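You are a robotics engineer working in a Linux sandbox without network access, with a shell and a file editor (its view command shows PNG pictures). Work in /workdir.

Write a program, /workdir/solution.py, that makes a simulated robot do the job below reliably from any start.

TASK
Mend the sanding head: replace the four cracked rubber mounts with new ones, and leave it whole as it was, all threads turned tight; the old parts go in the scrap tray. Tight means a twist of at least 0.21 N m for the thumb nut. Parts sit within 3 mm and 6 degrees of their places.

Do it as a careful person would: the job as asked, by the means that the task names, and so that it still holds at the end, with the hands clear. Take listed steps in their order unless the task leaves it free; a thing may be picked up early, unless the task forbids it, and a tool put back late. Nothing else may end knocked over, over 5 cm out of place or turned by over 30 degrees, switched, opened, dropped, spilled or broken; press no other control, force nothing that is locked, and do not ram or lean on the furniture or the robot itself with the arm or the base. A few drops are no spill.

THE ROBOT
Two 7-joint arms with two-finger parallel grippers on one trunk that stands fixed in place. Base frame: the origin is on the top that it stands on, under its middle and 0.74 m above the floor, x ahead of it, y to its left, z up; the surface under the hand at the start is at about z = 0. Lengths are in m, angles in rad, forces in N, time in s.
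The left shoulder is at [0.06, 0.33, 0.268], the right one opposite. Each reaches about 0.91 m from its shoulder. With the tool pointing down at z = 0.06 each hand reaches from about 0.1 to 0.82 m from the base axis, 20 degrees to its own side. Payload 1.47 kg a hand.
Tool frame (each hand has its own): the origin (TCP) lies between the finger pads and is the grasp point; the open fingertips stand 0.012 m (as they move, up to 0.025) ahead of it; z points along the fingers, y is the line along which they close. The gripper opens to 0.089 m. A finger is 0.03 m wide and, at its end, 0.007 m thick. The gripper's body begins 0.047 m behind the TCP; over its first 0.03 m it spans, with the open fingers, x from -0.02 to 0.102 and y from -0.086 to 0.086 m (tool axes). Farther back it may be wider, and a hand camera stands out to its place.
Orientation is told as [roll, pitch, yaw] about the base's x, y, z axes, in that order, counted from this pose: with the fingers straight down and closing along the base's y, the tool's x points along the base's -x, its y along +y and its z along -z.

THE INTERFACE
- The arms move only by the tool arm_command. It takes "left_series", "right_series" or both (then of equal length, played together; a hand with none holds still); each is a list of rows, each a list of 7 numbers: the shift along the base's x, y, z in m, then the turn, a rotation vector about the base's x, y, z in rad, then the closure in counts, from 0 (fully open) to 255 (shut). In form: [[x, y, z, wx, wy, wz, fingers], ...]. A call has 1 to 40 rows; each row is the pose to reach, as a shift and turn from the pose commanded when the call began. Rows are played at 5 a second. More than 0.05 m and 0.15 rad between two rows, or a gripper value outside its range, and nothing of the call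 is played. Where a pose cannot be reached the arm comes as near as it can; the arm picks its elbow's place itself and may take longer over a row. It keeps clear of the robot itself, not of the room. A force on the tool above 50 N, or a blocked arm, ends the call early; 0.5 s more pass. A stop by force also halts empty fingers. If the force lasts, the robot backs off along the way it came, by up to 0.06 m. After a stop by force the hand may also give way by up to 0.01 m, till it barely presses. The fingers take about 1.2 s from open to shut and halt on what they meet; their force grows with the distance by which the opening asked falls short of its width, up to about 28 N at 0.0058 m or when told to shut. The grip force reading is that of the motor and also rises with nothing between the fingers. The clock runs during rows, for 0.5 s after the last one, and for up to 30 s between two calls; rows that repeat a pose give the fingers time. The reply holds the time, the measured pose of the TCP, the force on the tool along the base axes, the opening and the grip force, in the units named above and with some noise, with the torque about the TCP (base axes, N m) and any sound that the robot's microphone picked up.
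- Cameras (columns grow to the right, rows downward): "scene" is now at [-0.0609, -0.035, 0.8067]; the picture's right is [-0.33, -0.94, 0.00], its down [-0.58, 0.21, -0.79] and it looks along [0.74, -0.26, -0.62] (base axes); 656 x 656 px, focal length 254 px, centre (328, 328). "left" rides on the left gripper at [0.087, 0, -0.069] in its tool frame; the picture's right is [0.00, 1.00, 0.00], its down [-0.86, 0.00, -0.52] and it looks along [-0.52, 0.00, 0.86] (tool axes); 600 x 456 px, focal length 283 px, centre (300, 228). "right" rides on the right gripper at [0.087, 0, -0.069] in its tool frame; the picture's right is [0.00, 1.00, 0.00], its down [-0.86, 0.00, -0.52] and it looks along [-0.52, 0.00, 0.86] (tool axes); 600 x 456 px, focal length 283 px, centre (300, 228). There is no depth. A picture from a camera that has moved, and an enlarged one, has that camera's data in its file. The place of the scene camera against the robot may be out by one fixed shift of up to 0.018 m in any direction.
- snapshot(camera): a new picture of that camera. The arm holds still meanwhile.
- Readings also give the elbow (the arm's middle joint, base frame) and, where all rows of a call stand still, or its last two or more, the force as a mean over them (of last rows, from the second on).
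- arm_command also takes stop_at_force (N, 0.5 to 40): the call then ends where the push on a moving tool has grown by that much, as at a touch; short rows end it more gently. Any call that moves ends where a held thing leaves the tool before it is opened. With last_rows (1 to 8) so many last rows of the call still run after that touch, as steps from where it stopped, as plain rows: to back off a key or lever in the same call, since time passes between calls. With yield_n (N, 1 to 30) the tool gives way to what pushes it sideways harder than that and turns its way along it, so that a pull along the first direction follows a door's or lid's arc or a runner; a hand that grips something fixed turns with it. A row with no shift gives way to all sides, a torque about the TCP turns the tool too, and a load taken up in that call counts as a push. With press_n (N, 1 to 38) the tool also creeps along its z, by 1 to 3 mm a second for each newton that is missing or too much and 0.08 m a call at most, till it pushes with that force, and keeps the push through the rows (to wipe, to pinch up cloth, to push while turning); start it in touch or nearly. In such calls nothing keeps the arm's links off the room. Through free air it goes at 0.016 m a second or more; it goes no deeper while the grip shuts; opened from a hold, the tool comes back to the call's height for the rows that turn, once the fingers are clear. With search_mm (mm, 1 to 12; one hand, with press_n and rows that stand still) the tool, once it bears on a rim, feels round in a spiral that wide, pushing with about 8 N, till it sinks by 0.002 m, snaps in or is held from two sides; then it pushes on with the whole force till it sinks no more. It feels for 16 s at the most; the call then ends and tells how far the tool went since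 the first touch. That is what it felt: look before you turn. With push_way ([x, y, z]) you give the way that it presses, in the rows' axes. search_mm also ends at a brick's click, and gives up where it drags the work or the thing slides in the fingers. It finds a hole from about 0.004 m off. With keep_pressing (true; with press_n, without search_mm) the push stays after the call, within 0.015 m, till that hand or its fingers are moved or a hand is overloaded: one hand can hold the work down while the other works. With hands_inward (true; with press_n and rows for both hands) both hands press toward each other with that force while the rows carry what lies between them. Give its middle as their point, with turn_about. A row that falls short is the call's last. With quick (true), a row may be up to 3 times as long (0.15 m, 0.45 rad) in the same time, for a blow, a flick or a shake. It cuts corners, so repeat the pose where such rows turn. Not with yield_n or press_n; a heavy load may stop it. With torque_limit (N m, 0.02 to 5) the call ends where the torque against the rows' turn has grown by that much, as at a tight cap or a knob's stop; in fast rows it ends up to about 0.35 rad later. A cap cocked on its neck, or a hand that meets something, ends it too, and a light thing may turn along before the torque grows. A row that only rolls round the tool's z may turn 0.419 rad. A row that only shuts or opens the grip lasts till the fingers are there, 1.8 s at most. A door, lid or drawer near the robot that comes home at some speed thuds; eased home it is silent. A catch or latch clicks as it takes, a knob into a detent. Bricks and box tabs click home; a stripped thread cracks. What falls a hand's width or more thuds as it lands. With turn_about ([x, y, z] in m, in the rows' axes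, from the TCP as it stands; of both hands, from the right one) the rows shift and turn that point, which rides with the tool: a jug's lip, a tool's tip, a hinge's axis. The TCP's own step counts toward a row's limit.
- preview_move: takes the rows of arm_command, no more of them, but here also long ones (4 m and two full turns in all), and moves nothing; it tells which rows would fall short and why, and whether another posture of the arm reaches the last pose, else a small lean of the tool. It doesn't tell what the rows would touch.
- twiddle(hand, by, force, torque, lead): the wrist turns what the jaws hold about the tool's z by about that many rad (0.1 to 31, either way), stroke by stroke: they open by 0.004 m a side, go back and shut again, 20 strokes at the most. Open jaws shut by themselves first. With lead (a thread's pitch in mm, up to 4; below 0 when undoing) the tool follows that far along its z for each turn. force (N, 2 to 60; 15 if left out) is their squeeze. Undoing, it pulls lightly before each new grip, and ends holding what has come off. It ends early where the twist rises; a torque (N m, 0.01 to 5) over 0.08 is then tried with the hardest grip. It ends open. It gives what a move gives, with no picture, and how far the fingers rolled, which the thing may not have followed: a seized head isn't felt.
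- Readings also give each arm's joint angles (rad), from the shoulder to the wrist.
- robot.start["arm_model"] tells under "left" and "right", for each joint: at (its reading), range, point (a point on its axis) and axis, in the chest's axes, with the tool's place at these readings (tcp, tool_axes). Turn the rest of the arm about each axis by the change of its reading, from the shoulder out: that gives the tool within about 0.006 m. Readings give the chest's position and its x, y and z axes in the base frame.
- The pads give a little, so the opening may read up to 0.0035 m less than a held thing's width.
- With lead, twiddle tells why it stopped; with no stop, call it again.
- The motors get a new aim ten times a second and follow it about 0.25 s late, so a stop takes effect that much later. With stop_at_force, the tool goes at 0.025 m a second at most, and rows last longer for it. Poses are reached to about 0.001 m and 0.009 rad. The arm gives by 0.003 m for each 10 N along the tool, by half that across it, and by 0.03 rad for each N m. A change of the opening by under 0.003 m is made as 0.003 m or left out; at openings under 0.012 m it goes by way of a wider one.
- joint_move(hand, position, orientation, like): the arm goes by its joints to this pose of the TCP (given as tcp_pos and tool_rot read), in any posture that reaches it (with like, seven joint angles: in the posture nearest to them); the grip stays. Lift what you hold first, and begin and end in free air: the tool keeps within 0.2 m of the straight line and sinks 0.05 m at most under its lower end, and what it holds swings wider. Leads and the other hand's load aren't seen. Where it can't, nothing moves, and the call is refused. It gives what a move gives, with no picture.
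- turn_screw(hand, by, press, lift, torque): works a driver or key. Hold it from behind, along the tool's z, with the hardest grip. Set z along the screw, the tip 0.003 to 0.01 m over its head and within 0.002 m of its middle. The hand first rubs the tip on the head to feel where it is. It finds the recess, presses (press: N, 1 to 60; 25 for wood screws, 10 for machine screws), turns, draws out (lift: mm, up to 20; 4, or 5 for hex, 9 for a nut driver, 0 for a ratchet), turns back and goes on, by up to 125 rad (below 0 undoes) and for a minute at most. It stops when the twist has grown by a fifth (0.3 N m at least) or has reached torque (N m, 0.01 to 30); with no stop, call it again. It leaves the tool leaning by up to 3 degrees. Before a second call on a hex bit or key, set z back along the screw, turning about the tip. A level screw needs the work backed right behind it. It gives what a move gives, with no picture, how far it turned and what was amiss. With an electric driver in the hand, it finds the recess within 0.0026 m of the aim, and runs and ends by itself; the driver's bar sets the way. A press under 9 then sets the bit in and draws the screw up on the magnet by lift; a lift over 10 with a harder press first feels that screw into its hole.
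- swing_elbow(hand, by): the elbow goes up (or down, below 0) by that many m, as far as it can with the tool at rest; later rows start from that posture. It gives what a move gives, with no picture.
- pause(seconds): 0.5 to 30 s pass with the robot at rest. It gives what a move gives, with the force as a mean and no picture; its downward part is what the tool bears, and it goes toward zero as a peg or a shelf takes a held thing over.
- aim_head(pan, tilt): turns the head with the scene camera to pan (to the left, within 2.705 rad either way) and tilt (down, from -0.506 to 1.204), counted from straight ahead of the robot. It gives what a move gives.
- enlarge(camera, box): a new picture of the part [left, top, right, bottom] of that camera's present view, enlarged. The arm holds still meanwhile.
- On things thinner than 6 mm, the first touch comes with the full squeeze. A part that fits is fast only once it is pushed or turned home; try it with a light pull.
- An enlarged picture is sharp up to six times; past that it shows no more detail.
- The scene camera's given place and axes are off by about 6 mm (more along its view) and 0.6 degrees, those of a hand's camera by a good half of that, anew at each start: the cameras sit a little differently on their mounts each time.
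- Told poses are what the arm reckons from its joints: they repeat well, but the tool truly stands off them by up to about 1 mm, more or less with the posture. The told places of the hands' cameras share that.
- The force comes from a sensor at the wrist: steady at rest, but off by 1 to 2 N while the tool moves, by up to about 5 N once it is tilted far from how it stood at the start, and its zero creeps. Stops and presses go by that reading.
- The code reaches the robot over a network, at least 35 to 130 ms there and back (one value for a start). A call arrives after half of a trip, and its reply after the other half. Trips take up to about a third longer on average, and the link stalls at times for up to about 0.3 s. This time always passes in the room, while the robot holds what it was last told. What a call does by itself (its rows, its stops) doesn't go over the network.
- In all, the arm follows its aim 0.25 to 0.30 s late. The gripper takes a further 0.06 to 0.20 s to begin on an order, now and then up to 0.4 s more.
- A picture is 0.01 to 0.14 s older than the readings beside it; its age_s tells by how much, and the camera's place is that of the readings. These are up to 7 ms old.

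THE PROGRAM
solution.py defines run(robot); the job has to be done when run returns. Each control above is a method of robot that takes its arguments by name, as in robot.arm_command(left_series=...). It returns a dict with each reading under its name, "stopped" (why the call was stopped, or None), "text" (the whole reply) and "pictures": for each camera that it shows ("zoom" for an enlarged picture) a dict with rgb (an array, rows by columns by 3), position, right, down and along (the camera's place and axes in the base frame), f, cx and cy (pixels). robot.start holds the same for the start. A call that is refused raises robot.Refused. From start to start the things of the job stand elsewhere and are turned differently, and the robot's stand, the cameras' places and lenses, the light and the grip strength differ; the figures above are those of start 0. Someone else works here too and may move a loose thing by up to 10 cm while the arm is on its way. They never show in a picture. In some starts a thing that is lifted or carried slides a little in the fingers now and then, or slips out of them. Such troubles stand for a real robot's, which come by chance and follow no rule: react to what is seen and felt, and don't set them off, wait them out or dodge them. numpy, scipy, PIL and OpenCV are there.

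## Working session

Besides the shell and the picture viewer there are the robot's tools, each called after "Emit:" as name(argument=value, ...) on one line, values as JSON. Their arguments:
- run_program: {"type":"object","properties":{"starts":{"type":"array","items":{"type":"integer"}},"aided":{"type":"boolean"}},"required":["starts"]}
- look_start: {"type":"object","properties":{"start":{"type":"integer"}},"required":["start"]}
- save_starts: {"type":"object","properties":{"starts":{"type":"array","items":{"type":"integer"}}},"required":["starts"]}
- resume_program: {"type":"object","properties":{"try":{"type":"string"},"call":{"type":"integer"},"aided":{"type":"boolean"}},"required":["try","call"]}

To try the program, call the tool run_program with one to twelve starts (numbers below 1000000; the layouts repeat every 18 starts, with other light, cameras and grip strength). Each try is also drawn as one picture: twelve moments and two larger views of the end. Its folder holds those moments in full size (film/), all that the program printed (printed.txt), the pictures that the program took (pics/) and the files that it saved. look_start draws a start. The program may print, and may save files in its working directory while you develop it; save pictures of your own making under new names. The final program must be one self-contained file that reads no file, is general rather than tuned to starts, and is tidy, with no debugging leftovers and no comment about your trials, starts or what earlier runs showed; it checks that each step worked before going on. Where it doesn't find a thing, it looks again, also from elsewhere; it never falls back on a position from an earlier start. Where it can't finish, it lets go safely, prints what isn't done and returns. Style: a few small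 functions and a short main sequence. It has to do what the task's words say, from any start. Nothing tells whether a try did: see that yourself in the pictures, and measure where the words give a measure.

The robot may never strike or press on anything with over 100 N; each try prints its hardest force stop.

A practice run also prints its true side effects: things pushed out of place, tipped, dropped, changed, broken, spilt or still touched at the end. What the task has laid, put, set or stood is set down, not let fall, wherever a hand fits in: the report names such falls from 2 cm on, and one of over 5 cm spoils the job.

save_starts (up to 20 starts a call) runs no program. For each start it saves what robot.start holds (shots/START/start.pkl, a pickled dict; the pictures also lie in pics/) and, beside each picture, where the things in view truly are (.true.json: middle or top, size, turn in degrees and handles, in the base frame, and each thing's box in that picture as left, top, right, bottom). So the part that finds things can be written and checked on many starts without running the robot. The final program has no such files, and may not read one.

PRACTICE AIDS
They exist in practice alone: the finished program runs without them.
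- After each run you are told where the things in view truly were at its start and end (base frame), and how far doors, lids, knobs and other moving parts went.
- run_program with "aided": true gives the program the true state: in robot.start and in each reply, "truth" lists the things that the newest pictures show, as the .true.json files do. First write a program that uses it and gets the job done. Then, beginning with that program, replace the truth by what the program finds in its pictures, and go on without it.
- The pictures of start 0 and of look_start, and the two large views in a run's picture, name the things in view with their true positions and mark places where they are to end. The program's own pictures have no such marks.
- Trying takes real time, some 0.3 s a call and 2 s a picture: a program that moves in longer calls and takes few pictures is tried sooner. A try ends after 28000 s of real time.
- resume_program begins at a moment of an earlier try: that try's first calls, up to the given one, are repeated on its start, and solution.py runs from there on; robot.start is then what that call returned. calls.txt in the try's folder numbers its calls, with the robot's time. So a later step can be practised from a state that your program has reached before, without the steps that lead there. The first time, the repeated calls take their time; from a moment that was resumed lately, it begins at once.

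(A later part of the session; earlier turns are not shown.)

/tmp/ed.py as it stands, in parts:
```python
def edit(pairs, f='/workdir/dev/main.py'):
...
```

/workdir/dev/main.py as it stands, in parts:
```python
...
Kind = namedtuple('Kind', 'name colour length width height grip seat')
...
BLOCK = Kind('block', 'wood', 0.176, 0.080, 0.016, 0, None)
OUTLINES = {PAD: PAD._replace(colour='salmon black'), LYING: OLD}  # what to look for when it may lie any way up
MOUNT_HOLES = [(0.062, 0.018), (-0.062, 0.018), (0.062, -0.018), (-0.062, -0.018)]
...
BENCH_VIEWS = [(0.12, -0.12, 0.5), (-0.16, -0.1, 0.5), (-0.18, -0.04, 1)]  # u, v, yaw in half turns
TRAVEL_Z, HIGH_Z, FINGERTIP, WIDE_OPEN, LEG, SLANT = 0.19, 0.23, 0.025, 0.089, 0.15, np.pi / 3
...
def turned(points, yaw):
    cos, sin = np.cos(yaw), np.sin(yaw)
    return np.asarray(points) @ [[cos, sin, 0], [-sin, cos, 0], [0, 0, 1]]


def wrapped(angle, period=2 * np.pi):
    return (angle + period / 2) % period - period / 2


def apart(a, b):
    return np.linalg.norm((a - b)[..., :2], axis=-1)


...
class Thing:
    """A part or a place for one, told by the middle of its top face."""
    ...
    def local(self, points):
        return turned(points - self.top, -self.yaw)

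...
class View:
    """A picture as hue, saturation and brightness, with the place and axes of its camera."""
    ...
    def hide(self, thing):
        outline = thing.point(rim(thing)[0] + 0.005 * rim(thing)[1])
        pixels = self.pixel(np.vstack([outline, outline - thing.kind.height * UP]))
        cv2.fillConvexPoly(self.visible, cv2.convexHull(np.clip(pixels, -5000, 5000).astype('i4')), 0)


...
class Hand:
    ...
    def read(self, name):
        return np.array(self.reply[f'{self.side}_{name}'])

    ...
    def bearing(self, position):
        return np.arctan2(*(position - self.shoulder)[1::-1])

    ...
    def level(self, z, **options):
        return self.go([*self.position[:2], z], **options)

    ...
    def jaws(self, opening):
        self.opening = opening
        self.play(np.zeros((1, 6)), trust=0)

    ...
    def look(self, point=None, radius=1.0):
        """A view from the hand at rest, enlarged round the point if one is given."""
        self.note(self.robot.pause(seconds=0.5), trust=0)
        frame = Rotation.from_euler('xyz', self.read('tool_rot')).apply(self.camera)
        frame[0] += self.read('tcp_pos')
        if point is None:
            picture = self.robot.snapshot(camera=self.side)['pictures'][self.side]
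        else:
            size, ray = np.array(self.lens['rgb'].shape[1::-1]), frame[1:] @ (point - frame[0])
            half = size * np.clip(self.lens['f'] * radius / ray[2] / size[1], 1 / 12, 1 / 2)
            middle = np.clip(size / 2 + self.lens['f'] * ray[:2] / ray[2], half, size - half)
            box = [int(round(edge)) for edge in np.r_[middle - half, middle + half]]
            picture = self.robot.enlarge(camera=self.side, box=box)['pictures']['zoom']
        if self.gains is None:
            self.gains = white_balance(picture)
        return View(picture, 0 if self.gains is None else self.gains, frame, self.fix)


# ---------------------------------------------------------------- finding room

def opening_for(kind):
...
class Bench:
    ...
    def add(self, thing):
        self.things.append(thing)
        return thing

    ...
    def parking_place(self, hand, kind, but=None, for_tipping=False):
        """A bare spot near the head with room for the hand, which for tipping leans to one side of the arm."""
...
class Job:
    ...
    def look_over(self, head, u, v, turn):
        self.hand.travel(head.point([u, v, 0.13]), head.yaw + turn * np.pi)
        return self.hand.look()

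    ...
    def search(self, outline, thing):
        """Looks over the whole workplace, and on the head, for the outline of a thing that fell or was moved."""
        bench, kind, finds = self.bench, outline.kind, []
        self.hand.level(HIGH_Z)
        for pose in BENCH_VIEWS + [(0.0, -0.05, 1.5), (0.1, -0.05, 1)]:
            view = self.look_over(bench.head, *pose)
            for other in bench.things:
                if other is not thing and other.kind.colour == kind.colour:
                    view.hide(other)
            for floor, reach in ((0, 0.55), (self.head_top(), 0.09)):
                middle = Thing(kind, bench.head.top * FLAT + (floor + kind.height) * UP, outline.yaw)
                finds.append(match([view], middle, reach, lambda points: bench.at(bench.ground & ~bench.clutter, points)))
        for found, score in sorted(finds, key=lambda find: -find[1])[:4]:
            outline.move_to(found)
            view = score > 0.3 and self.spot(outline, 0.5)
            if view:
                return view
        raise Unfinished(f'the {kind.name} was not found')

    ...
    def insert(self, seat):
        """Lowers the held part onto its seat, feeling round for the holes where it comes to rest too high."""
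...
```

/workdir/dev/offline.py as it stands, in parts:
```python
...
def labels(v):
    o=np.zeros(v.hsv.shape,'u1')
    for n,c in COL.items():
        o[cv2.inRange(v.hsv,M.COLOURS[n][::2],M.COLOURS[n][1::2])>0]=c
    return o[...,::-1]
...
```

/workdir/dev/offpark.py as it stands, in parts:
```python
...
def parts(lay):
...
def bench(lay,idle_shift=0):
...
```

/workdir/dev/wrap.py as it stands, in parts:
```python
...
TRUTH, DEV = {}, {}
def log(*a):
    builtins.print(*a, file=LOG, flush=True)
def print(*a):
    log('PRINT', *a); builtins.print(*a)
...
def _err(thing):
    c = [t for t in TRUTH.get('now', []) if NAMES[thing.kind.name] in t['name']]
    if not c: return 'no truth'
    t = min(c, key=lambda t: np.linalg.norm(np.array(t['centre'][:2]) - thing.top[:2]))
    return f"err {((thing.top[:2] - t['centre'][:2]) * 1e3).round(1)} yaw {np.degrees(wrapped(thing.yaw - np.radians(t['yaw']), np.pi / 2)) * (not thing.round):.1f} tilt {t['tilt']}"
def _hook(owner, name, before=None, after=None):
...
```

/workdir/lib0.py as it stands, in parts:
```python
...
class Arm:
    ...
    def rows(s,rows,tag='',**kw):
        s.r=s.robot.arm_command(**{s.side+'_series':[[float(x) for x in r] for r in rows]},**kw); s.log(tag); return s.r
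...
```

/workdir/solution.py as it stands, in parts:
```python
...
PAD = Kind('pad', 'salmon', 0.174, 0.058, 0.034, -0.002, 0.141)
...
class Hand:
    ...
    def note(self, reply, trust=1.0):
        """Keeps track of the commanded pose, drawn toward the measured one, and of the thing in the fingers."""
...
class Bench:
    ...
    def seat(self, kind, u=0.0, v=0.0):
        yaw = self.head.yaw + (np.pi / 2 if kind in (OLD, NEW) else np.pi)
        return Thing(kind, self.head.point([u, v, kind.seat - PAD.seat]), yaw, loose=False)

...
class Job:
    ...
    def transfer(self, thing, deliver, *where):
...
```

```bash
cd /workdir; cat dev/wrap.py; cat build.sh; cat dev/ed.py; cat dev/offline.py; cat dev/offpark.py; cat /tmp/se.py; cat ev.py; ls; ls dev
```

```text
# ======== development wrapper
import builtins, pickle, traceback, time as _time
np.set_printoptions(precision=4, suppress=True, linewidth=200)
LOG = open('log.txt', 'w')
TRUTH, DEV = {}, {}
def log(*a):
    builtins.print(*a, file=LOG, flush=True)
def print(*a):
    log('PRINT', *a); builtins.print(*a)
def _short(t):
    return f"{t['name'][:9]} {t['centre']} y{t['yaw']} t{t['tilt']}"
class Cap(BaseException):
    pass
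class Spy:
    def __init__(s, robot):
        s._r = robot; s.start = robot.start; s.Refused = robot.Refused; s.n = 0; s.seen = set(); s.last = None; s.pics = []; s.t0 = _time.time(); s.tries = 0
    def __getattr__(s, name):
        f = getattr(s._r, name)
        def call(**kw):
            s.tries += 1
            if s.tries > 1100 or _time.time() - s.t0 > 2700: raise Cap
            try: r = f(**kw)
            except s.Refused as e:
                log('REFUSED', name, e); raise
            s.n += 1
            if name == "preview_move": log(f"  {s.n} preview", r["text"][:150].replace("\n", " ")); return r
            side = next((k[:-7] for k in kw if k.endswith('_series')), kw.get('hand', DEV['job'].hand.side if name == 'pause' else None))
            opts = {k: v for k, v in kw.items() if not k.endswith('_series') and k not in ('hand', 'like', 'position', 'orientation', 'seconds')}
            if side:
                extra = [l[:170] for l in r['text'].split('\n') if not l.startswith(('time', 'left_', 'right_', 'chest', 'head pan', 'hardest press', 'stops so far')) and 'joints allow' not in l]
                g = lambda k: np.array(r[side + '_' + k]); s.last = {k: r[side + '_' + k] for k in ('tcp_pos', 'tool_rot', 'width')}
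                log(f"  {s.n} {name[:7]} t={r['time']} p={g('tcp_pos')} r={g('tool_rot')} F={g('ft_force')} w={g('width')} q={g('joint angles').round(2)}", opts or '', extra or '')
                if name == 'twiddle' and 'keys' not in DEV: DEV['keys'] = 1; log('      T keys', list(r))
            else:
                log(f"  {s.n} {name}")
                h = DEV['job'].hand
                s.pics.append(dict(n=s.n, arm=s.last, truth=r.get('truth'), fix=h.fix.copy(), held=h.held.kind.name if h.held else None))
            if r.get('truth') is not None:
                TRUTH['now'] = [t for t in r['truth'] if 'centre' in t and any(k in t['name'] for k in ('pad', 'nut', 'washer', 'mount', 'tray', 'block')) and 'walnut' not in t['name']]
                new = [_short(t) for t in TRUTH['now'] if _short(t) not in s.seen]
                s.seen.update(new)
                if new: log('      T', '; '.join(new))
            return r
        return call
NAMES = {'pad': 'sanding pad', 'plate': 'pad plate', 'washer': 'washer', 'nut': 'nut', 'old mount': 'cracked', 'new mount': 'new rubber', 'tray': 'tray', 'block': 'block'}
def _err(thing):
    c = [t for t in TRUTH.get('now', []) if NAMES[thing.kind.name] in t['name']]
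    if not c: return 'no truth'
    t = min(c, key=lambda t: np.linalg.norm(np.array(t['centre'][:2]) - thing.top[:2]))
    return f"err {((thing.top[:2] - t['centre'][:2]) * 1e3).round(1)} yaw {np.degrees(wrapped(thing.yaw - np.radians(t['yaw']), np.pi / 2)) * (not thing.round):.1f} tilt {t['tilt']}"
def _hook(owner, name, before=None, after=None):
    f = owner[name] if isinstance(owner, dict) else getattr(owner, name)
    def g(*a, **k):
        memo = before(*a, **k) if before else None
        try: r = f(*a, **k)
        except Unfinished as e:
            if not getattr(e, 'told', 0): e.told = 1; log('RAISE', type(e).__name__, e, 'in', name)
            raise
        if after: after(r, memo, *a, **k)
        return r
    g.__name__ = name
    if isinstance(owner, dict): owner[name] = g
    else: setattr(owner, name, g)
G = globals()
_hook(Job, '__init__', before=lambda s, robot: DEV.update(job=s))
_hook(G, 'match', after=lambda r, m, *a, **k: DEV.update(score=r[1]))
_hook(G, 'fit', after=lambda r, m, *a, **k: DEV.update(share=r))
_hook(G, 'find_head', after=lambda r, m, hand, guess: log('head', r[0].top, round(np.degrees(r[0].yaw), 2), _err(r[0]), 'share %.2f' % DEV['share'], 'fix', hand.fix, 'guess off %.3f' % apart(guess.top, r[0].top)))
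_hook(Job, 'spot', before=lambda s, t, *a: t.top.copy(), after=lambda r, m, s, t, *a: log('spot' if r else 'NOSPOT', t.kind.name, 'score %.2f share %.2f' % (DEV['score'], DEV['share']), _err(t), 'moved %.1f' % (1e3 * apart(m, t.top))))
_hook(Job, 'search', before=lambda s, t: log('SEARCH', t.kind.name), after=lambda r, m, s, t: log('FOUND', t.kind.name, t.top, _err(t)))
_hook(Job, 'find_spares', after=lambda r, m, s: log('spares', len(s.spare_mounts)))
_hook(Job, 'pick', before=lambda s, t: log('pick', t.kind.name))
_hook(Job, 'insert', before=lambda s, t: log('insert', t.kind.name))
_hook(Job, 'set_down', before=lambda s, t: log('set_down', t.kind.name))
_hook(Job, 'transfer')
_hook(G, 'fit', after=lambda r, m, views, t, *a, **k: DEV.update(fitted=t))
_hook(Job, 'check_grip', after=lambda r, m, s, t: log('grip', t.kind.name, 'score %.2f share %.2f' % (DEV['score'], DEV['share']), _err(DEV['fitted']), 'off %.1f' % (1e3 * apart(DEV['fitted'].top, s.hand.position))))
_hook(Job, 'release', before=lambda s, p: log('release', p.kind.name, 'dz %.1f' % (1e3 * (s.hand.position[2] - p.top[2] - p.kind.grip))))
_hook(Job, 'sits_home', after=lambda r, m, s, seat: log('home' if r else 'NOTHOME', seat.kind.name, 'dz %.1f' % (1e3 * (s.hand.position[2] - seat.top[2] - FINGERTIP - STUD * (seat.kind.name == 'new mount')))))
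_hook(Bench, 'parking_place', after=lambda r, m, s, hand, kind: (log('park', kind.name, s.head.local(r.top)[:2], round(np.degrees(r.yaw - s.head.yaw)), 'r %.2f' % apart(r.top, hand.shoulder)), dev_map(s, r)))
def dev_map(bench, extra):
    im = np.dstack([bench.grey * 120, bench.green * 160 + bench.grey * 80, bench.grey * 120]).astype('u1')
    bench.things.append(extra); c = bench.obstacles(); bench.things.pop(); i = np.round(bench.head.local(c)[:, :2] / bench.STEP).astype(int) + np.array(im.shape[:2]) // 2
    ok = (i >= 0).all(1) & (i < im.shape[:2]).all(1); im[i[ok, 0], i[ok, 1]] = np.c_[255 - np.minimum(c[ok, 2], .27) * 900, 0 * c[ok, 2], 255 + 0 * c[ok, 2]]
    cv2.imwrite('map.png', cv2.resize(im.transpose(1, 0, 2)[::-1], None, fx=2, fy=2, interpolation=0))
#EXTRA
_run = run
def run(robot):
    spy = DEV['spy'] = Spy(robot)
    try: _run(spy); spy.snapshot(camera=DEV['job'].hand.side)
    except (Exception, Cap): log('CRASH', traceback.format_exc()); builtins.print(traceback.format_exc()[-300:])
    j = DEV['job']
    pickle.dump(dict(pics=spy.pics, head=(j.bench.head.top, j.bench.head.yaw) if j.bench else None, gains=j.hand.gains, fix=j.hand.fix, camera=j.hand.camera), open('dev.pkl', 'wb'))
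    log('END calls', spy.n, 'real', round(_time.time() - spy.t0))
#!/bin/bash
# build.sh [extra.py]
cd /workdir; python3 - "$1" <<'P'
import sys
w=open('dev/wrap.py').read()
if sys.argv[1]: w=w.replace('#EXTRA',open(sys.argv[1]).read())
s=open('dev/main.py').read()+w
compile(s,'solution.py','exec'); open('solution.py','w').write(s)
P
def edit(pairs, f='/workdir/dev/main.py'):
    s = open(f).read()
    for a, b in pairs:
        if isinstance(a, tuple):
            i = s.index(a[0]); j = s.index(a[1], i); s = s[:i] + b + s[j:]
        else:
            assert s.count(a) >= 1, a
            s = s.replace(a, b)
    open(f, 'w').write(s)
import sys,pickle,glob,json,re,cv2,numpy as np
np.set_printoptions(precision=2,suppress=True,linewidth=200)
def load(run):
    D=pickle.load(open(f'/workdir/runs/{run}/dev.pkl','rb'))
    fs=[f for f in sorted(glob.glob(f'/workdir/runs/{run}/pics/*.png'),key=lambda f:int(f.split('/')[-1].split('_')[0])) if '/000_' not in f]
    assert len(fs)==len(D['pics']),(len(fs),len(D['pics']))
    for f,p in zip(fs,D['pics']): p['file']=f
    return D
def picture(f):
    j=json.load(open(f[:-4]+'.json')); j['rgb']=cv2.imread(f)[...,::-1].copy()
    return j
sys.path.insert(0,'/workdir/dev')
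import main as M
from scipy.spatial.transform import Rotation
def view(D,p):
    if isinstance(p,int): p=[q for q in D['pics'] if q['n']==p][0]
    pic=picture(p['file']); fr=Rotation.from_euler('xyz',p['arm']['tool_rot']).apply(D.get('camera',CAM)); fr[0]+=p['arm']['tcp_pos']
    v=M.View(pic,D.setdefault('gains',M.white_balance(picture(D['pics'][0]['file']))),fr,D['fix']); v.p=p; v.raw=pic['rgb']; return v
CAM=np.array([[-0.087,0,0.0693],[0,1,0],[0.856,0,0.517],[0.517,0,-0.856]])
COL=dict(green=(0,110,0),slate=(120,120,190),neutral=(200,200,200),warm=(200,220,200),glare=(255,255,255),salmon=(250,150,140),red=(255,0,0),wood=(220,190,90),rubber=(255,120,0),brass=(255,255,0),black=(0,255,255))
def labels(v):
    o=np.zeros(v.hsv.shape,'u1')
    for n,c in COL.items():
        o[cv2.inRange(v.hsv,M.COLOURS[n][::2],M.COLOURS[n][1::2])>0]=c
    return o[...,::-1]
def truth(v,name): return [t for t in v.p['truth'] or [] if name in t['name'] and 'centre' in t]
import sys; sys.path.insert(0,'/workdir/dev')
from offline import *
RUNS={0:'018_start18',1:'018_start37',2:'018_start20',3:'017_start21',4:'018_start22',5:'018_start23',6:'017_start24',7:'017_start25',8:'017_start26',9:'018_start27',10:'017_start28',11:'018_start29',12:'018_start30',13:'018_start31',14:'018_start32',15:'017_start33',16:'018_start34',17:'017_start35'}
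class H(M.Hand):
    def __init__(s,side): s.side=side; s.mirror=1 if side=='left' else -1; s.shoulder=np.array([.06,.33*s.mirror,0]); s.angles=np.zeros(3); s.by_wall=side=='left'
def parts(lay):
    D=load(RUNS[lay]); head=M.Thing(M.PAD,*D['head']); views=[]
    for p in D['pics']:
        if 'zoom' in p['file']: break
        views.append(view(D,p))
    S=pickle.load(open(f'/workdir/shots/{lay}/start.pkl','rb')); side='left' if head.top[1]>0 else 'right'
    idle=np.array(S[('right' if side=='left' else 'left')+'_tcp_pos']); u,v,z=head.local(idle)
    if v<0: idle=head.point([u-.05,min(v,-.45),z])
    T={}
    for p in D['pics'][:12]:
        for t in p['truth']:
            if 'centre' in t: T.setdefault(t['name'],t)
    return D,head,views,side,idle,T
def bench(lay,idle_shift=0):
    D,head,views,side,idle,T=parts(lay)
    b=M.Bench(head,views,idle)
    tr=b.add(M.Thing(M.TRAY,[*T['scrap tray']['centre'][:2],.03],np.radians(T['scrap tray']['yaw'])))
    bl=b.add(M.Thing(M.BLOCK,[*T['spares block']['centre'][:2],.016],np.radians(T['spares block']['yaw']+90)))
    b.clutter=b.opened(b.clutter&~tr.covers(b.cells,.03)&~bl.covers(b.cells,.03))
    for k in (M.PAD,M.NUT,M.WASHER,M.PLATE): b.add(b.seat(k))
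    for x in (-.0675,-.0225,.0225,.0675): b.add(M.Thing(M.NEW,bl.point([x,-.02,.024])))
    return b,H(side),tr,bl
def draw(b,hand):
    im=np.dstack([b.grey*120,b.green*160+b.grey*80,b.grey*120]).astype('u1')
    c=b.obstacles(); i=np.round(b.head.local(c)[:,:2]/b.STEP).astype(int)+np.array(im.shape[:2])//2
    ok=(i>=0).all(1)&(i<im.shape[:2]).all(1); im[i[ok,0],i[ok,1]]=np.c_[255-np.minimum(c[ok,2],.27)*900,0*c[ok,2],255+0*c[ok,2]]
    r=M.apart(b.cells,hand.shoulder); im[(abs(r-.26)<.003)|(abs(r-.43)<.003)]=255
    return im.transpose(1,0,2)[::-1][10:135,:190]
if __name__=='__main__':
    ims=[]
    for lay in map(int,sys.argv[1].split(',')):
        b,hand,tr,bl=bench(lay); out=[]
        for k in [getattr(M,n) for n in sys.argv[2].split(',')]:
            try: p=b.add(b.parking_place(hand,k)); out.append(f"{k.name} {b.head.local(p.top)[:2]} {np.degrees(p.yaw-b.head.yaw):.0f} r{M.apart(p.top,hand.shoulder):.2f}")
            except M.Unfinished: out.append(k.name+' NONE')
        print(lay,hand.side,'; '.join(out)); im=cv2.resize(draw(b,hand),None,fx=1.7,fy=1.7,interpolation=cv2.INTER_AREA); cv2.putText(im,str(lay),(3,15),0,.5,(0,255,255)); ims.append(im)
    while len(ims)%4: ims.append(ims[0]*0)
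    cv2.imwrite('/tmp/m.png',np.vstack([np.hstack(ims[i:i+4]) for i in range(0,len(ims),4)]))
import sys,time; sys.path.insert(0,'/workdir/dev')
from offline import *
ims=[]
for run in ('017_start33','017_start21','021_start21'):
    D=load(run); head=M.Thing(M.PAD,*D['head']); views=[]
    for p in D['pics']:
        if 'zoom' in p['file']: break
        views.append(view(D,p))
    b=M.Bench(head,views,np.zeros(3)); D['gains']=D['gains']*b.tint(views); k=0
    for p in D['pics']:
        t=[t for t in p['truth'] or [] if 'sanding pad' in t['name'] and 'centre' in t]
        if t and t[0]['tilt']>20 and p['arm'] and k<7:
            v=view(D,p); out=[]; k+=1
            for floor,reach in((0,.55),(.114,.09)):
                t0=time.time(); f,s=M.match([v],M.Thing(M.OUTLINES[M.PAD],head.top*M.FLAT+(floor+.034)*M.UP),reach,lambda pts:b.at(b.ground,pts))
                out.append('%.2f off %.0f'%(s,1e3*M.apart(f.top,np.array(t[0]['centre']))))
            print(run,p['file'][-13:],out,'%.1fs'%(time.time()-t0))
            if k in(2,3): ims.append(cv2.resize(np.hstack([v.raw[...,::-1],labels(v)]),None,fx=.5,fy=.5,interpolation=cv2.INTER_AREA))
cv2.imwrite('/tmp/m.png',np.vstack([np.hstack(ims[i:i+2]) for i in range(0,6,2)]))
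"""ev.py runprefix [-v]: unusual events per run"""
import sys,re,glob,numpy as np
verbose='-v' in sys.argv
for d in sorted((d for a in sys.argv[1].split(',') for d in glob.glob(f'runs/{a}*')),key=lambda d:(d[5:8],int(d.split('start')[1]))):
    out=[]; n='0'; searches=0; errs=[]; homes=[]; step=''; t=''
    for l in open(d+'/log.txt'):
        l=l.rstrip()
        if l.startswith('      T'): continue
        m=re.match(r'  (\d+) ',l)
        if m:
            n=m.group(1); searches+='search_mm' in l
            mm=re.search(r't=(\S+)',l); t=mm.group(1) if mm else t
            m=re.search(r'\[["\'].*\]$',l)
            if not m: continue
            msgs=[x[:110] for x in eval(m.group(0)) if not re.search('changed by as much|fingers rolled|strokes|heard: (pop|snap)$|went since|it sank|come off its|torque asked for|elbow',x)]
            if msgs: out.append(f"{n} [{step}] "+re.search(r'w=\S+',l).group(0)+' '+'; '.join(msgs))
            continue
        w=l.split() or ['']
        if w[0] in ('pick','insert','set_down'): step=l; continue
        if w[0] in('spot','head'):
            m=re.search(r'err \[([^\]]*)\]',l); e=np.linalg.norm(np.array(m.group(1).split(),float)) if m else 0; errs.append(e)
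            m=re.search(r'moved (\S+)',l); sc=re.search(r'score (\S+)',l); sh=re.search(r'share (\S+)',l)
            if e<2.0 and (not m or float(m.group(1))<(25 if int(n)<50 else 9 if 'new' in l else 4)) and (not sc or float(sc.group(1))>0.55) and float(sh.group(1))>0.55 and not verbose: continue
        elif w[0]=='release':
            if abs(float(w[-1]))<(2.2 if w[1]!='nut' else 4.5) and not verbose: continue
        elif w[0]=='home':
            homes.append(float(w[-1]))
            if abs(homes[-1])<1.6 and not verbose: continue
        elif w[0] in('spares','park') and not verbose: continue
        elif w[0]=='END': out.insert(0,l+f' t={t} searches {searches} homes {len(homes)} err mean %.1f'%np.mean(errs or [0])); continue
        out.append(f'{n} '+l[:150])
    print('==',d[5:],*out[:1]); 
    for o in out[1:int(sys.argv[2]) if len(sys.argv)>2 and sys.argv[2].isdigit() else 12]: print('   ',o)
build.sh
cal0.py
colstat.py
dev
e1.py
e2.py
e3.py
e4.py
e5.py
e6.py
ev.py
fk.py
lib0.py
mont.py
ortho.py
pics
post.py
runs
shots
show.sh
slides.py
solution.py
start0
__pycache__
ed.py
main.py
main_v1.py
main_v2.py
main_v3.py
main_v4.py
offline.py
offpark.py
old_solution.py
wrap.py
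x1.py
x_prev.py
x_survey.py
```

```bash
cd /workdir; python3 - <<'P'
import sys; sys.path.insert(0,'dev')
from ed import edit
edit([
("""               glare=(-60, 300, 0, 0.2, 1.95, 9), black=(-60, 300, 0, 0.07, 0, 0.9))""",
"""               glare=(-60, 300, 0, 0.2, 1.95, 9), black=(-60, 300, 0, 0.06, 0, 0.72), shade=(-60, 85, 0, 0.16, 0, 0.45))"""),
("colour='salmon black')","colour='salmon black shade')"),
])
P
python3 /tmp/se.py
```

```text
017_start33 /066_left.png ['0.54 off 343', '0.33 off 343'] 0.0s
017_start33 /072_left.png ['0.82 off 12', '0.49 off 330'] 0.0s
017_start33 /076_left.png ['0.67 off 6', '0.02 off 257'] 0.0s
017_start33 /079_left.png ['0.41 off 34', '0.11 off 339'] 0.0s
017_start33 /083_left.png ['0.57 off 12', '0.35 off 310'] 0.0s
017_start33 /085_left.png ['0.57 off 12', '0.37 off 310'] 0.0s
017_start21 /067_left.png ['0.57 off 18', '0.37 off 209'] 0.0s
017_start21 /072_left.png ['0.66 off 5', '0.48 off 200'] 0.0s
017_start21 /075_zoom.png ['0.71 off 9', '0.14 off 148'] 0.0s
017_start21 /080_left.png ['0.59 off 4', '0.01 off 126'] 0.0s
017_start21 /084_left.png ['0.48 off 27', '0.14 off 156'] 0.0s
017_start21 /088_left.png ['0.58 off 8', '0.29 off 136'] 0.0s
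017_start21 /090_left.png ['0.60 off 8', '0.28 off 136'] 0.0s
021_start21 /075_left.png ['0.51 off 286', '0.49 off 43'] 0.0s
021_start21 /082_zoom.png ['0.44 off 372', '0.00 off 95'] 0.0s
021_start21 /087_zoom.png ['0.46 off 78', '0.80 off 4'] 0.0s
021_start21 /090_zoom.png ['0.46 off 80', '0.82 off 1'] 0.0s
021_start21 /094_zoom.png ['0.46 off 80', '0.83 off 1'] 0.0s
021_start21 /100_left.png ['0.56 off 407', '0.48 off 43'] 0.0s
021_start21 /108_zoom.png ['0.41 off 486', '0.00 off 68'] 0.0s
```

View /tmp/m.png

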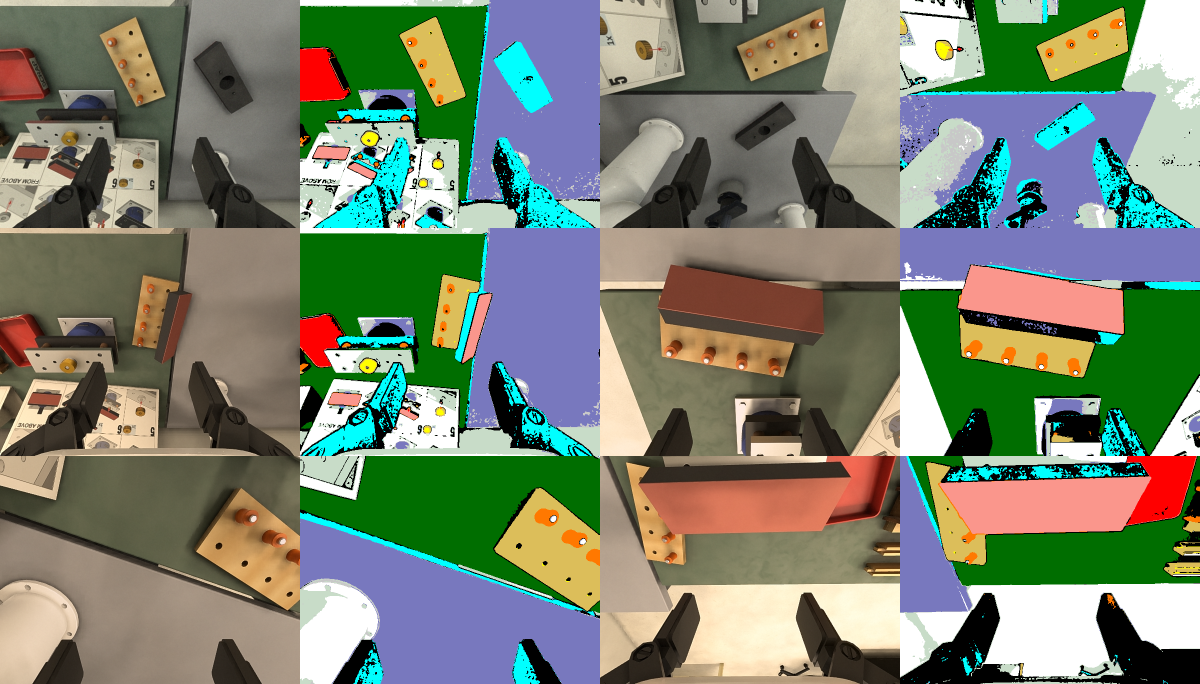

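```bash
cd /workdir; python3 - <<'P'
import sys; sys.path.insert(0,'dev')
from ed import edit
edit([
("""OUTLINES = {""","""FINGER = Kind('finger', None, 0.030, 0.055, 0.065, 0, None)
OUTLINES = {"""),
("""        return View(picture, 0 if self.gains is None else self.gains, frame, self.fix)
""","""        return View(picture, 0 if self.gains is None else self.gains, frame, self.fix)

    def open_fingers(self):
        return [Thing(FINGER, self.position + turned([0, y, 0.05], self.angles[2]), self.angles[2]) for y in (-0.068, 0.068)]
"""),
("""        self.hand.level(HIGH_Z)
        for pose in BENCH_VIEWS + [(0.0, -0.05, 1.5), (0.1, -0.05, 1)]:
            view = self.look_over(bench.head, *pose)
            for other in bench.things:
                if other is not thing and other.kind.colour == kind.colour:
                    view.hide(other)
""","""        twins = [other for other in bench.things if other is not thing and other.kind.colour == kind.colour]
        self.hand.level(HIGH_Z)
        self.hand.jaws(WIDE_OPEN)
        for pose in BENCH_VIEWS + [(0.0, -0.05, 1.5), (0.1, -0.05, 1)]:
            view = self.look_over(bench.head, *pose)
            for other in twins + self.hand.open_fingers():
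                view.hide(other)
"""),
])
s=open('/tmp/se.py').read()
s=s.replace("v=view(D,p); out=[]; k+=1","""v=view(D,p); out=[]; k+=1
            yaw=p['arm']['tool_rot'][2]
            for y in(-.068,.068): v.hide(M.Thing(M.FINGER,np.array(p['arm']['tcp_pos'])+M.turned([0,y,.05],yaw),yaw))""").replace("labels(v)]","labels(v)*v.visible[...,None]]")
open('/tmp/se.py','w').write(s)
P
python3 /tmp/se.py
```

```text
017_start33 /066_left.png ['0.54 off 343', '0.25 off 427'] 0.0s
017_start33 /072_left.png ['0.82 off 12', '0.27 off 292'] 0.0s
017_start33 /076_left.png ['0.67 off 6', '0.02 off 257'] 0.0s
017_start33 /079_left.png ['0.41 off 34', '0.11 off 339'] 0.0s
017_start33 /083_left.png ['0.57 off 12', '0.19 off 263'] 0.0s
017_start33 /085_left.png ['0.57 off 12', '0.19 off 279'] 0.0s
017_start21 /067_left.png ['0.52 off 208', '0.25 off 200'] 0.0s
017_start21 /072_left.png ['0.66 off 5', '0.25 off 178'] 0.0s
017_start21 /075_zoom.png ['0.71 off 9', '0.02 off 129'] 0.0s
017_start21 /080_left.png ['0.59 off 4', '0.01 off 126'] 0.0s
017_start21 /084_left.png ['0.48 off 27', '0.14 off 156'] 0.0s
017_start21 /088_left.png ['0.58 off 8', '0.29 off 135'] 0.0s
017_start21 /090_left.png ['0.60 off 8', '0.28 off 135'] 0.0s
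021_start21 /075_left.png ['0.51 off 13', '0.44 off 68'] 0.0s
021_start21 /082_zoom.png ['0.11 off 292', '0.00 off 38'] 0.0s
021_start21 /087_zoom.png ['0.46 off 78', '0.80 off 4'] 0.0s
021_start21 /090_zoom.png ['0.46 off 80', '0.82 off 1'] 0.0s
021_start21 /094_zoom.png ['0.46 off 80', '0.83 off 1'] 0.0s
021_start21 /100_left.png ['0.51 off 12', '0.44 off 67'] 0.0s
021_start21 /108_zoom.png ['0.11 off 281', '0.00 off 89'] 0.0s
```

View /tmp/m.png

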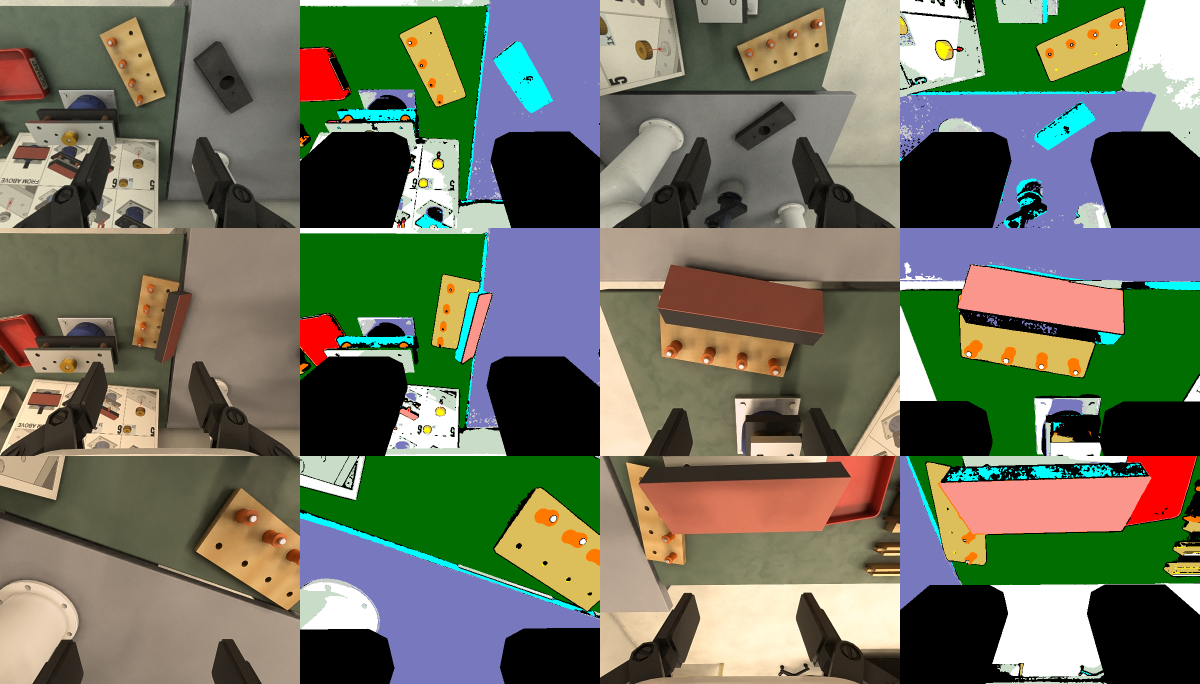

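```bash
cd /workdir; python3 - <<'P'
import sys; sys.path.insert(0,'dev')
from ed import edit
edit([
("""_hook(Job, 'search', before=lambda s, t: log('SEARCH', t.kind.name), after=lambda r, m, s, t: log('FOUND', t.kind.name, t.top, _err(t)))""",
"""_hook(Job, 'search', before=lambda s, t, *a: log('SEARCH', t.kind.name), after=lambda r, m, s, t, *a: log('FOUND', t.kind.name, t.top, _err(t)))
_hook(Job, 'fetch', before=lambda s, t, *a: log('FETCH', t.kind.name, t.top), after=lambda r, *a: log('fetched width', r))
_hook(Job, 'tip', before=lambda s, t, p, *a: log('TIP', t.kind.name, p.top, p.yaw, a))
_hook(Job, 'right_mount', before=lambda s, t: log('RIGHT', t.kind.name, t.top), after=lambda r, m, s, t: log('righted', t.kind.name, t.top))
_hook(Job, 'scrap', after=lambda r, m, s, t: log('scrapped score %.2f' % DEV['score']))"""),
("_hook(Job, 'set_down', before=lambda s, t: ","_hook(Job, 'set_down', before=lambda s, t, *a: "),
("_hook(Job, 'release', before=lambda s, p: ","_hook(Job, 'release', before=lambda s, p, *a: "),
("after=lambda r, m, s, hand, kind: (log('park'","after=lambda r, m, s, hand, kind, *a, **k: (log('park'"),
("'old mount': 'cracked',","'old mount': 'cracked', 'lying mount': 'mount',"),
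],'dev/wrap.py')
P
cat > dev/offtip.py <<'P'
import sys; sys.path.insert(0,'/workdir/dev')
from offpark import *
ims=[]
for lay in range(18):
    b,hand,tr,bl=bench(lay); out=[]
    def tr_(k,but=None):
        try:
            p=b.parking_place(hand,k,but,True); out.append(f"{k.name} {b.head.local(p.top)[:2]} {np.degrees(M.wrapped(p.yaw-hand.bearing(p.top))):.0f} r{M.apart(p.top,hand.shoulder):.2f}")
        except M.Unfinished: out.append(k.name+' NONE')
    b.things=[t for t in b.things if t.kind is not M.PAD]
    tr_(M.PAD)
    b.things=[t for t in b.things if t.kind not in (M.NUT,M.WASHER,M.PLATE)]
    P={k:b.add(b.parking_place(hand,k)) for k in (M.PLATE,M.WASHER,M.PAD,M.NUT)}
    tr_(M.LYING)
    print(lay,hand.side,'; '.join(out))
P
python3 dev/offtip.py
```

```text
0 right pad [-0.37  0.06] 63 r0.32; lying mount [-0.49  0.09] 63 r0.37
1 left pad [-0.39 -0.13] -117 r0.35; lying mount [-0.28 -0.01] -117 r0.25
2 left pad [-0.38 -0.13] -63 r0.36; lying mount [-0.46 -0.13] -63 r0.37
3 left pad [-0.46 -0.16] -63 r0.40; lying mount [-0.55  0.4 ] 63 r0.24
4 right pad [-0.37  0.11] 90 r0.36; lying mount [-0.35  0.05] 90 r0.31
5 right pad [-0.36  0.03] 90 r0.29; lying mount [-0.01 -0.21] -117 r0.37
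6 left pad [-0.43 -0.15] -63 r0.37; lying mount [-0.55 -0.19] -117 r0.45
7 left pad [-0.45 -0.15] -63 r0.38; lying mount [-0.55 -0.2 ] -117 r0.46
8 right pad [-0.45  0.07] 63 r0.32; lying mount [ 0.2  -0.19] 90 r0.63
9 left pad [-0.43 -0.15] -63 r0.37; lying mount [-0.55 -0.19] -117 r0.45
10 left pad [-0.42 -0.13] -63 r0.36; lying mount [-0.28 -0.01] -117 r0.25
11 right pad NONE; lying mount [ 0.  -0.2] -90 r0.38
12 left pad [-0.46 -0.16] -63 r0.39; lying mount [-0.01 -0.19] -90 r0.55
13 right pad NONE; lying mount [ 0.11 -0.19] 63 r0.44
14 left pad [-0.45 -0.15] -63 r0.38; lying mount [ 0.14 -0.19] 117 r0.66
15 left pad [-0.4  -0.13] -63 r0.36; lying mount [-0.3  -0.21] -90 r0.44
16 right pad NONE; lying mount [-0.12 -0.21] 117 r0.26
17 right pad [-0.4   0.16] 63 r0.41; lying mount [-0.53  0.23] 90 r0.51
```

```bash
cd /workdir; python3 dev/offpark.py 11,13,16,3,0,5,1,8 PLATE,WASHER,PAD,NUT
```

```text
11 right plate [-0.03 -0.15] 180 r0.37; washer [ 0.12 -0.17] 180 r0.51; pad [-0.34 -0.01] 180 r0.25; nut [0.17 0.08] 90 r0.64
13 right plate [ 0.01 -0.15] 180 r0.35; washer [ 0.14 -0.16] 180 r0.48; pad [-0.31 -0.01] 270 r0.24; nut [-0.39  0.02] 180 r0.28
16 right plate [-0.04 -0.15] 180 r0.35; washer [0.17 0.08] 90 r0.64; pad [-0.34 -0.01] 207 r0.25; nut [ 0.09 -0.17] 180 r0.48
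3 left plate [ 0.   -0.15] 180 r0.53; washer [ 0.14 -0.13] 180 r0.62; pad [-0.37 -0.13] 180 r0.36; nut [-0.3  -0.03] 180 r0.26
0 right plate [ 0.   -0.14] 180 r0.40; washer [ 0.14 -0.11] 180 r0.53; pad [-0.31  0.03] 270 r0.30; nut [-0.13 -0.12] 180 r0.28
5 right plate [ 0.02 -0.15] 180 r0.41; washer [ 0.15 -0.14] 180 r0.54; pad [-0.36  0.03] 153 r0.29; nut [-0.12 -0.18] 180 r0.27
1 left plate [ 0.02 -0.16] 180 r0.55; washer [-0.12 -0.17] 180 r0.48; pad [-0.37 -0.13] 180 r0.35; nut [-0.18 -0.17] 180 r0.45
8 right plate [ 0.17 -0.09] 90 r0.62; washer [-0.09 -0.19] 180 r0.35; pad [-0.37  0.05] 180 r0.31; nut [-0.28 -0.05] 180 r0.25
```

View /tmp/m.png

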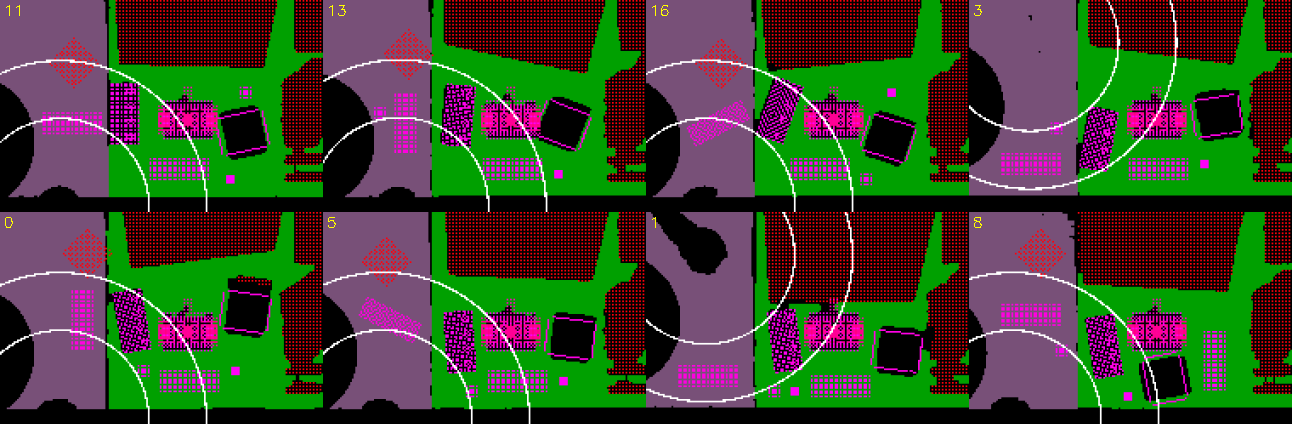

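```bash
cd /workdir; cat > dev/x_drop.py <<'P'
# practice only: opens the fingers in mid-carry to stage a fallen part for the recovery code
import random
DROP = dict(rows=None)
_play = Hand.play
def _dropping_play(s, rows, trust=0.3, **options):
    moving = np.abs(np.asarray(rows)).max() > 1e-6
    if DROP['rows'] is None or not s.held or not moving or options or s.held.kind.name not in DROP['kinds']:
        return _play(s, rows, trust, **options)
    if DROP['rows'] >= len(rows) and not (len(rows) and rows[-1][2] < -0.02):
        DROP['rows'] -= len(rows)
        return _play(s, rows, trust, **options)
    k, DROP['rows'] = min(DROP['rows'], len(rows) - 1), None
    if DROP.get('roll'):
        s.position = s.read('tcp_pos'); s.angles = np.r_[s.read('tool_rot')[:2], s.angles[2]]
        s.level(HIGH_Z); axis = turned([1, 0, 0], s.angles[2]) * DROP['roll']
        _play(s, [[0, 0, 0, *(axis * i / 10)] for i in range(1, 11)], 1)
        log('DROP rolled', s.held.kind.name)
        s.opening = WIDE_OPEN
        return _play(s, np.zeros((1, 6)), 1)
    log('DROP', s.held.kind.name, 'row', k, 'of', len(rows))
    s.opening = s.held.kind.width + 0.008
    series = [[*map(float, row), 255.0 if i < k else 255 * (1 - s.opening / WIDE_OPEN)] for i, row in enumerate(rows)]
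    series += series[-1:] * 3 if len(rows) - k < 4 else []
    reply = s.robot.arm_command(**{s.side + '_series': series})
    reply['text'] += '\nleft the tool'
    return s.note(reply, trust)
Hand.play = _dropping_play
def arm(kinds, lo=3, hi=22, roll=0):
    DROP.update(kinds=kinds, rows=random.randint(lo, hi), roll=roll)
_tr = Job.transfer
def _transfer(s, thing, deliver, *where):
    plan = DROP['plan'](thing)
    if plan: arm([thing.kind.name], **plan)
    _tr(s, thing, deliver, *where)
    if plan: log('DELIVERED', thing.kind.name, 'undropped' * (DROP['rows'] is not None))
    DROP['rows'] = None
Job.transfer = _transfer
def _nothing(s): pass
#SCENARIO
P
cat > dev/sc_pad.py <<'P'
DROP['plan'] = lambda thing: dict(lo=2, hi=20)
def take_apart(s):
    random.seed(float(s.bench.head.top[0]))
    for _ in range(3):
        s.transfer(s.parts[PAD], s.set_down, s.bench.parking_place(s.hand, PAD, s.parts[PAD]))
        s.transfer(s.parts[PAD], s.insert, s.bench.seat(PAD))
Job.take_apart = take_apart
Job.scrap_old_mounts = Job.fit_new_mounts = Job.put_together = _nothing
P
cat > drop.sh <<'P'
#!/bin/bash
cd /workdir; cat dev/x_drop.py dev/sc_$1.py > /tmp/x_extra.py; ./build.sh /tmp/x_extra.py
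P
chmod +x drop.sh; ./drop.sh pad; sed -i 's/s.tries > 1100 or _time.time() - s.t0 > 2700/s.tries > 1600 or _time.time() - s.t0 > 3000/' dev/wrap.py; ./drop.sh pad; wc -l solution.py
```

```text
1032 solution.py
```

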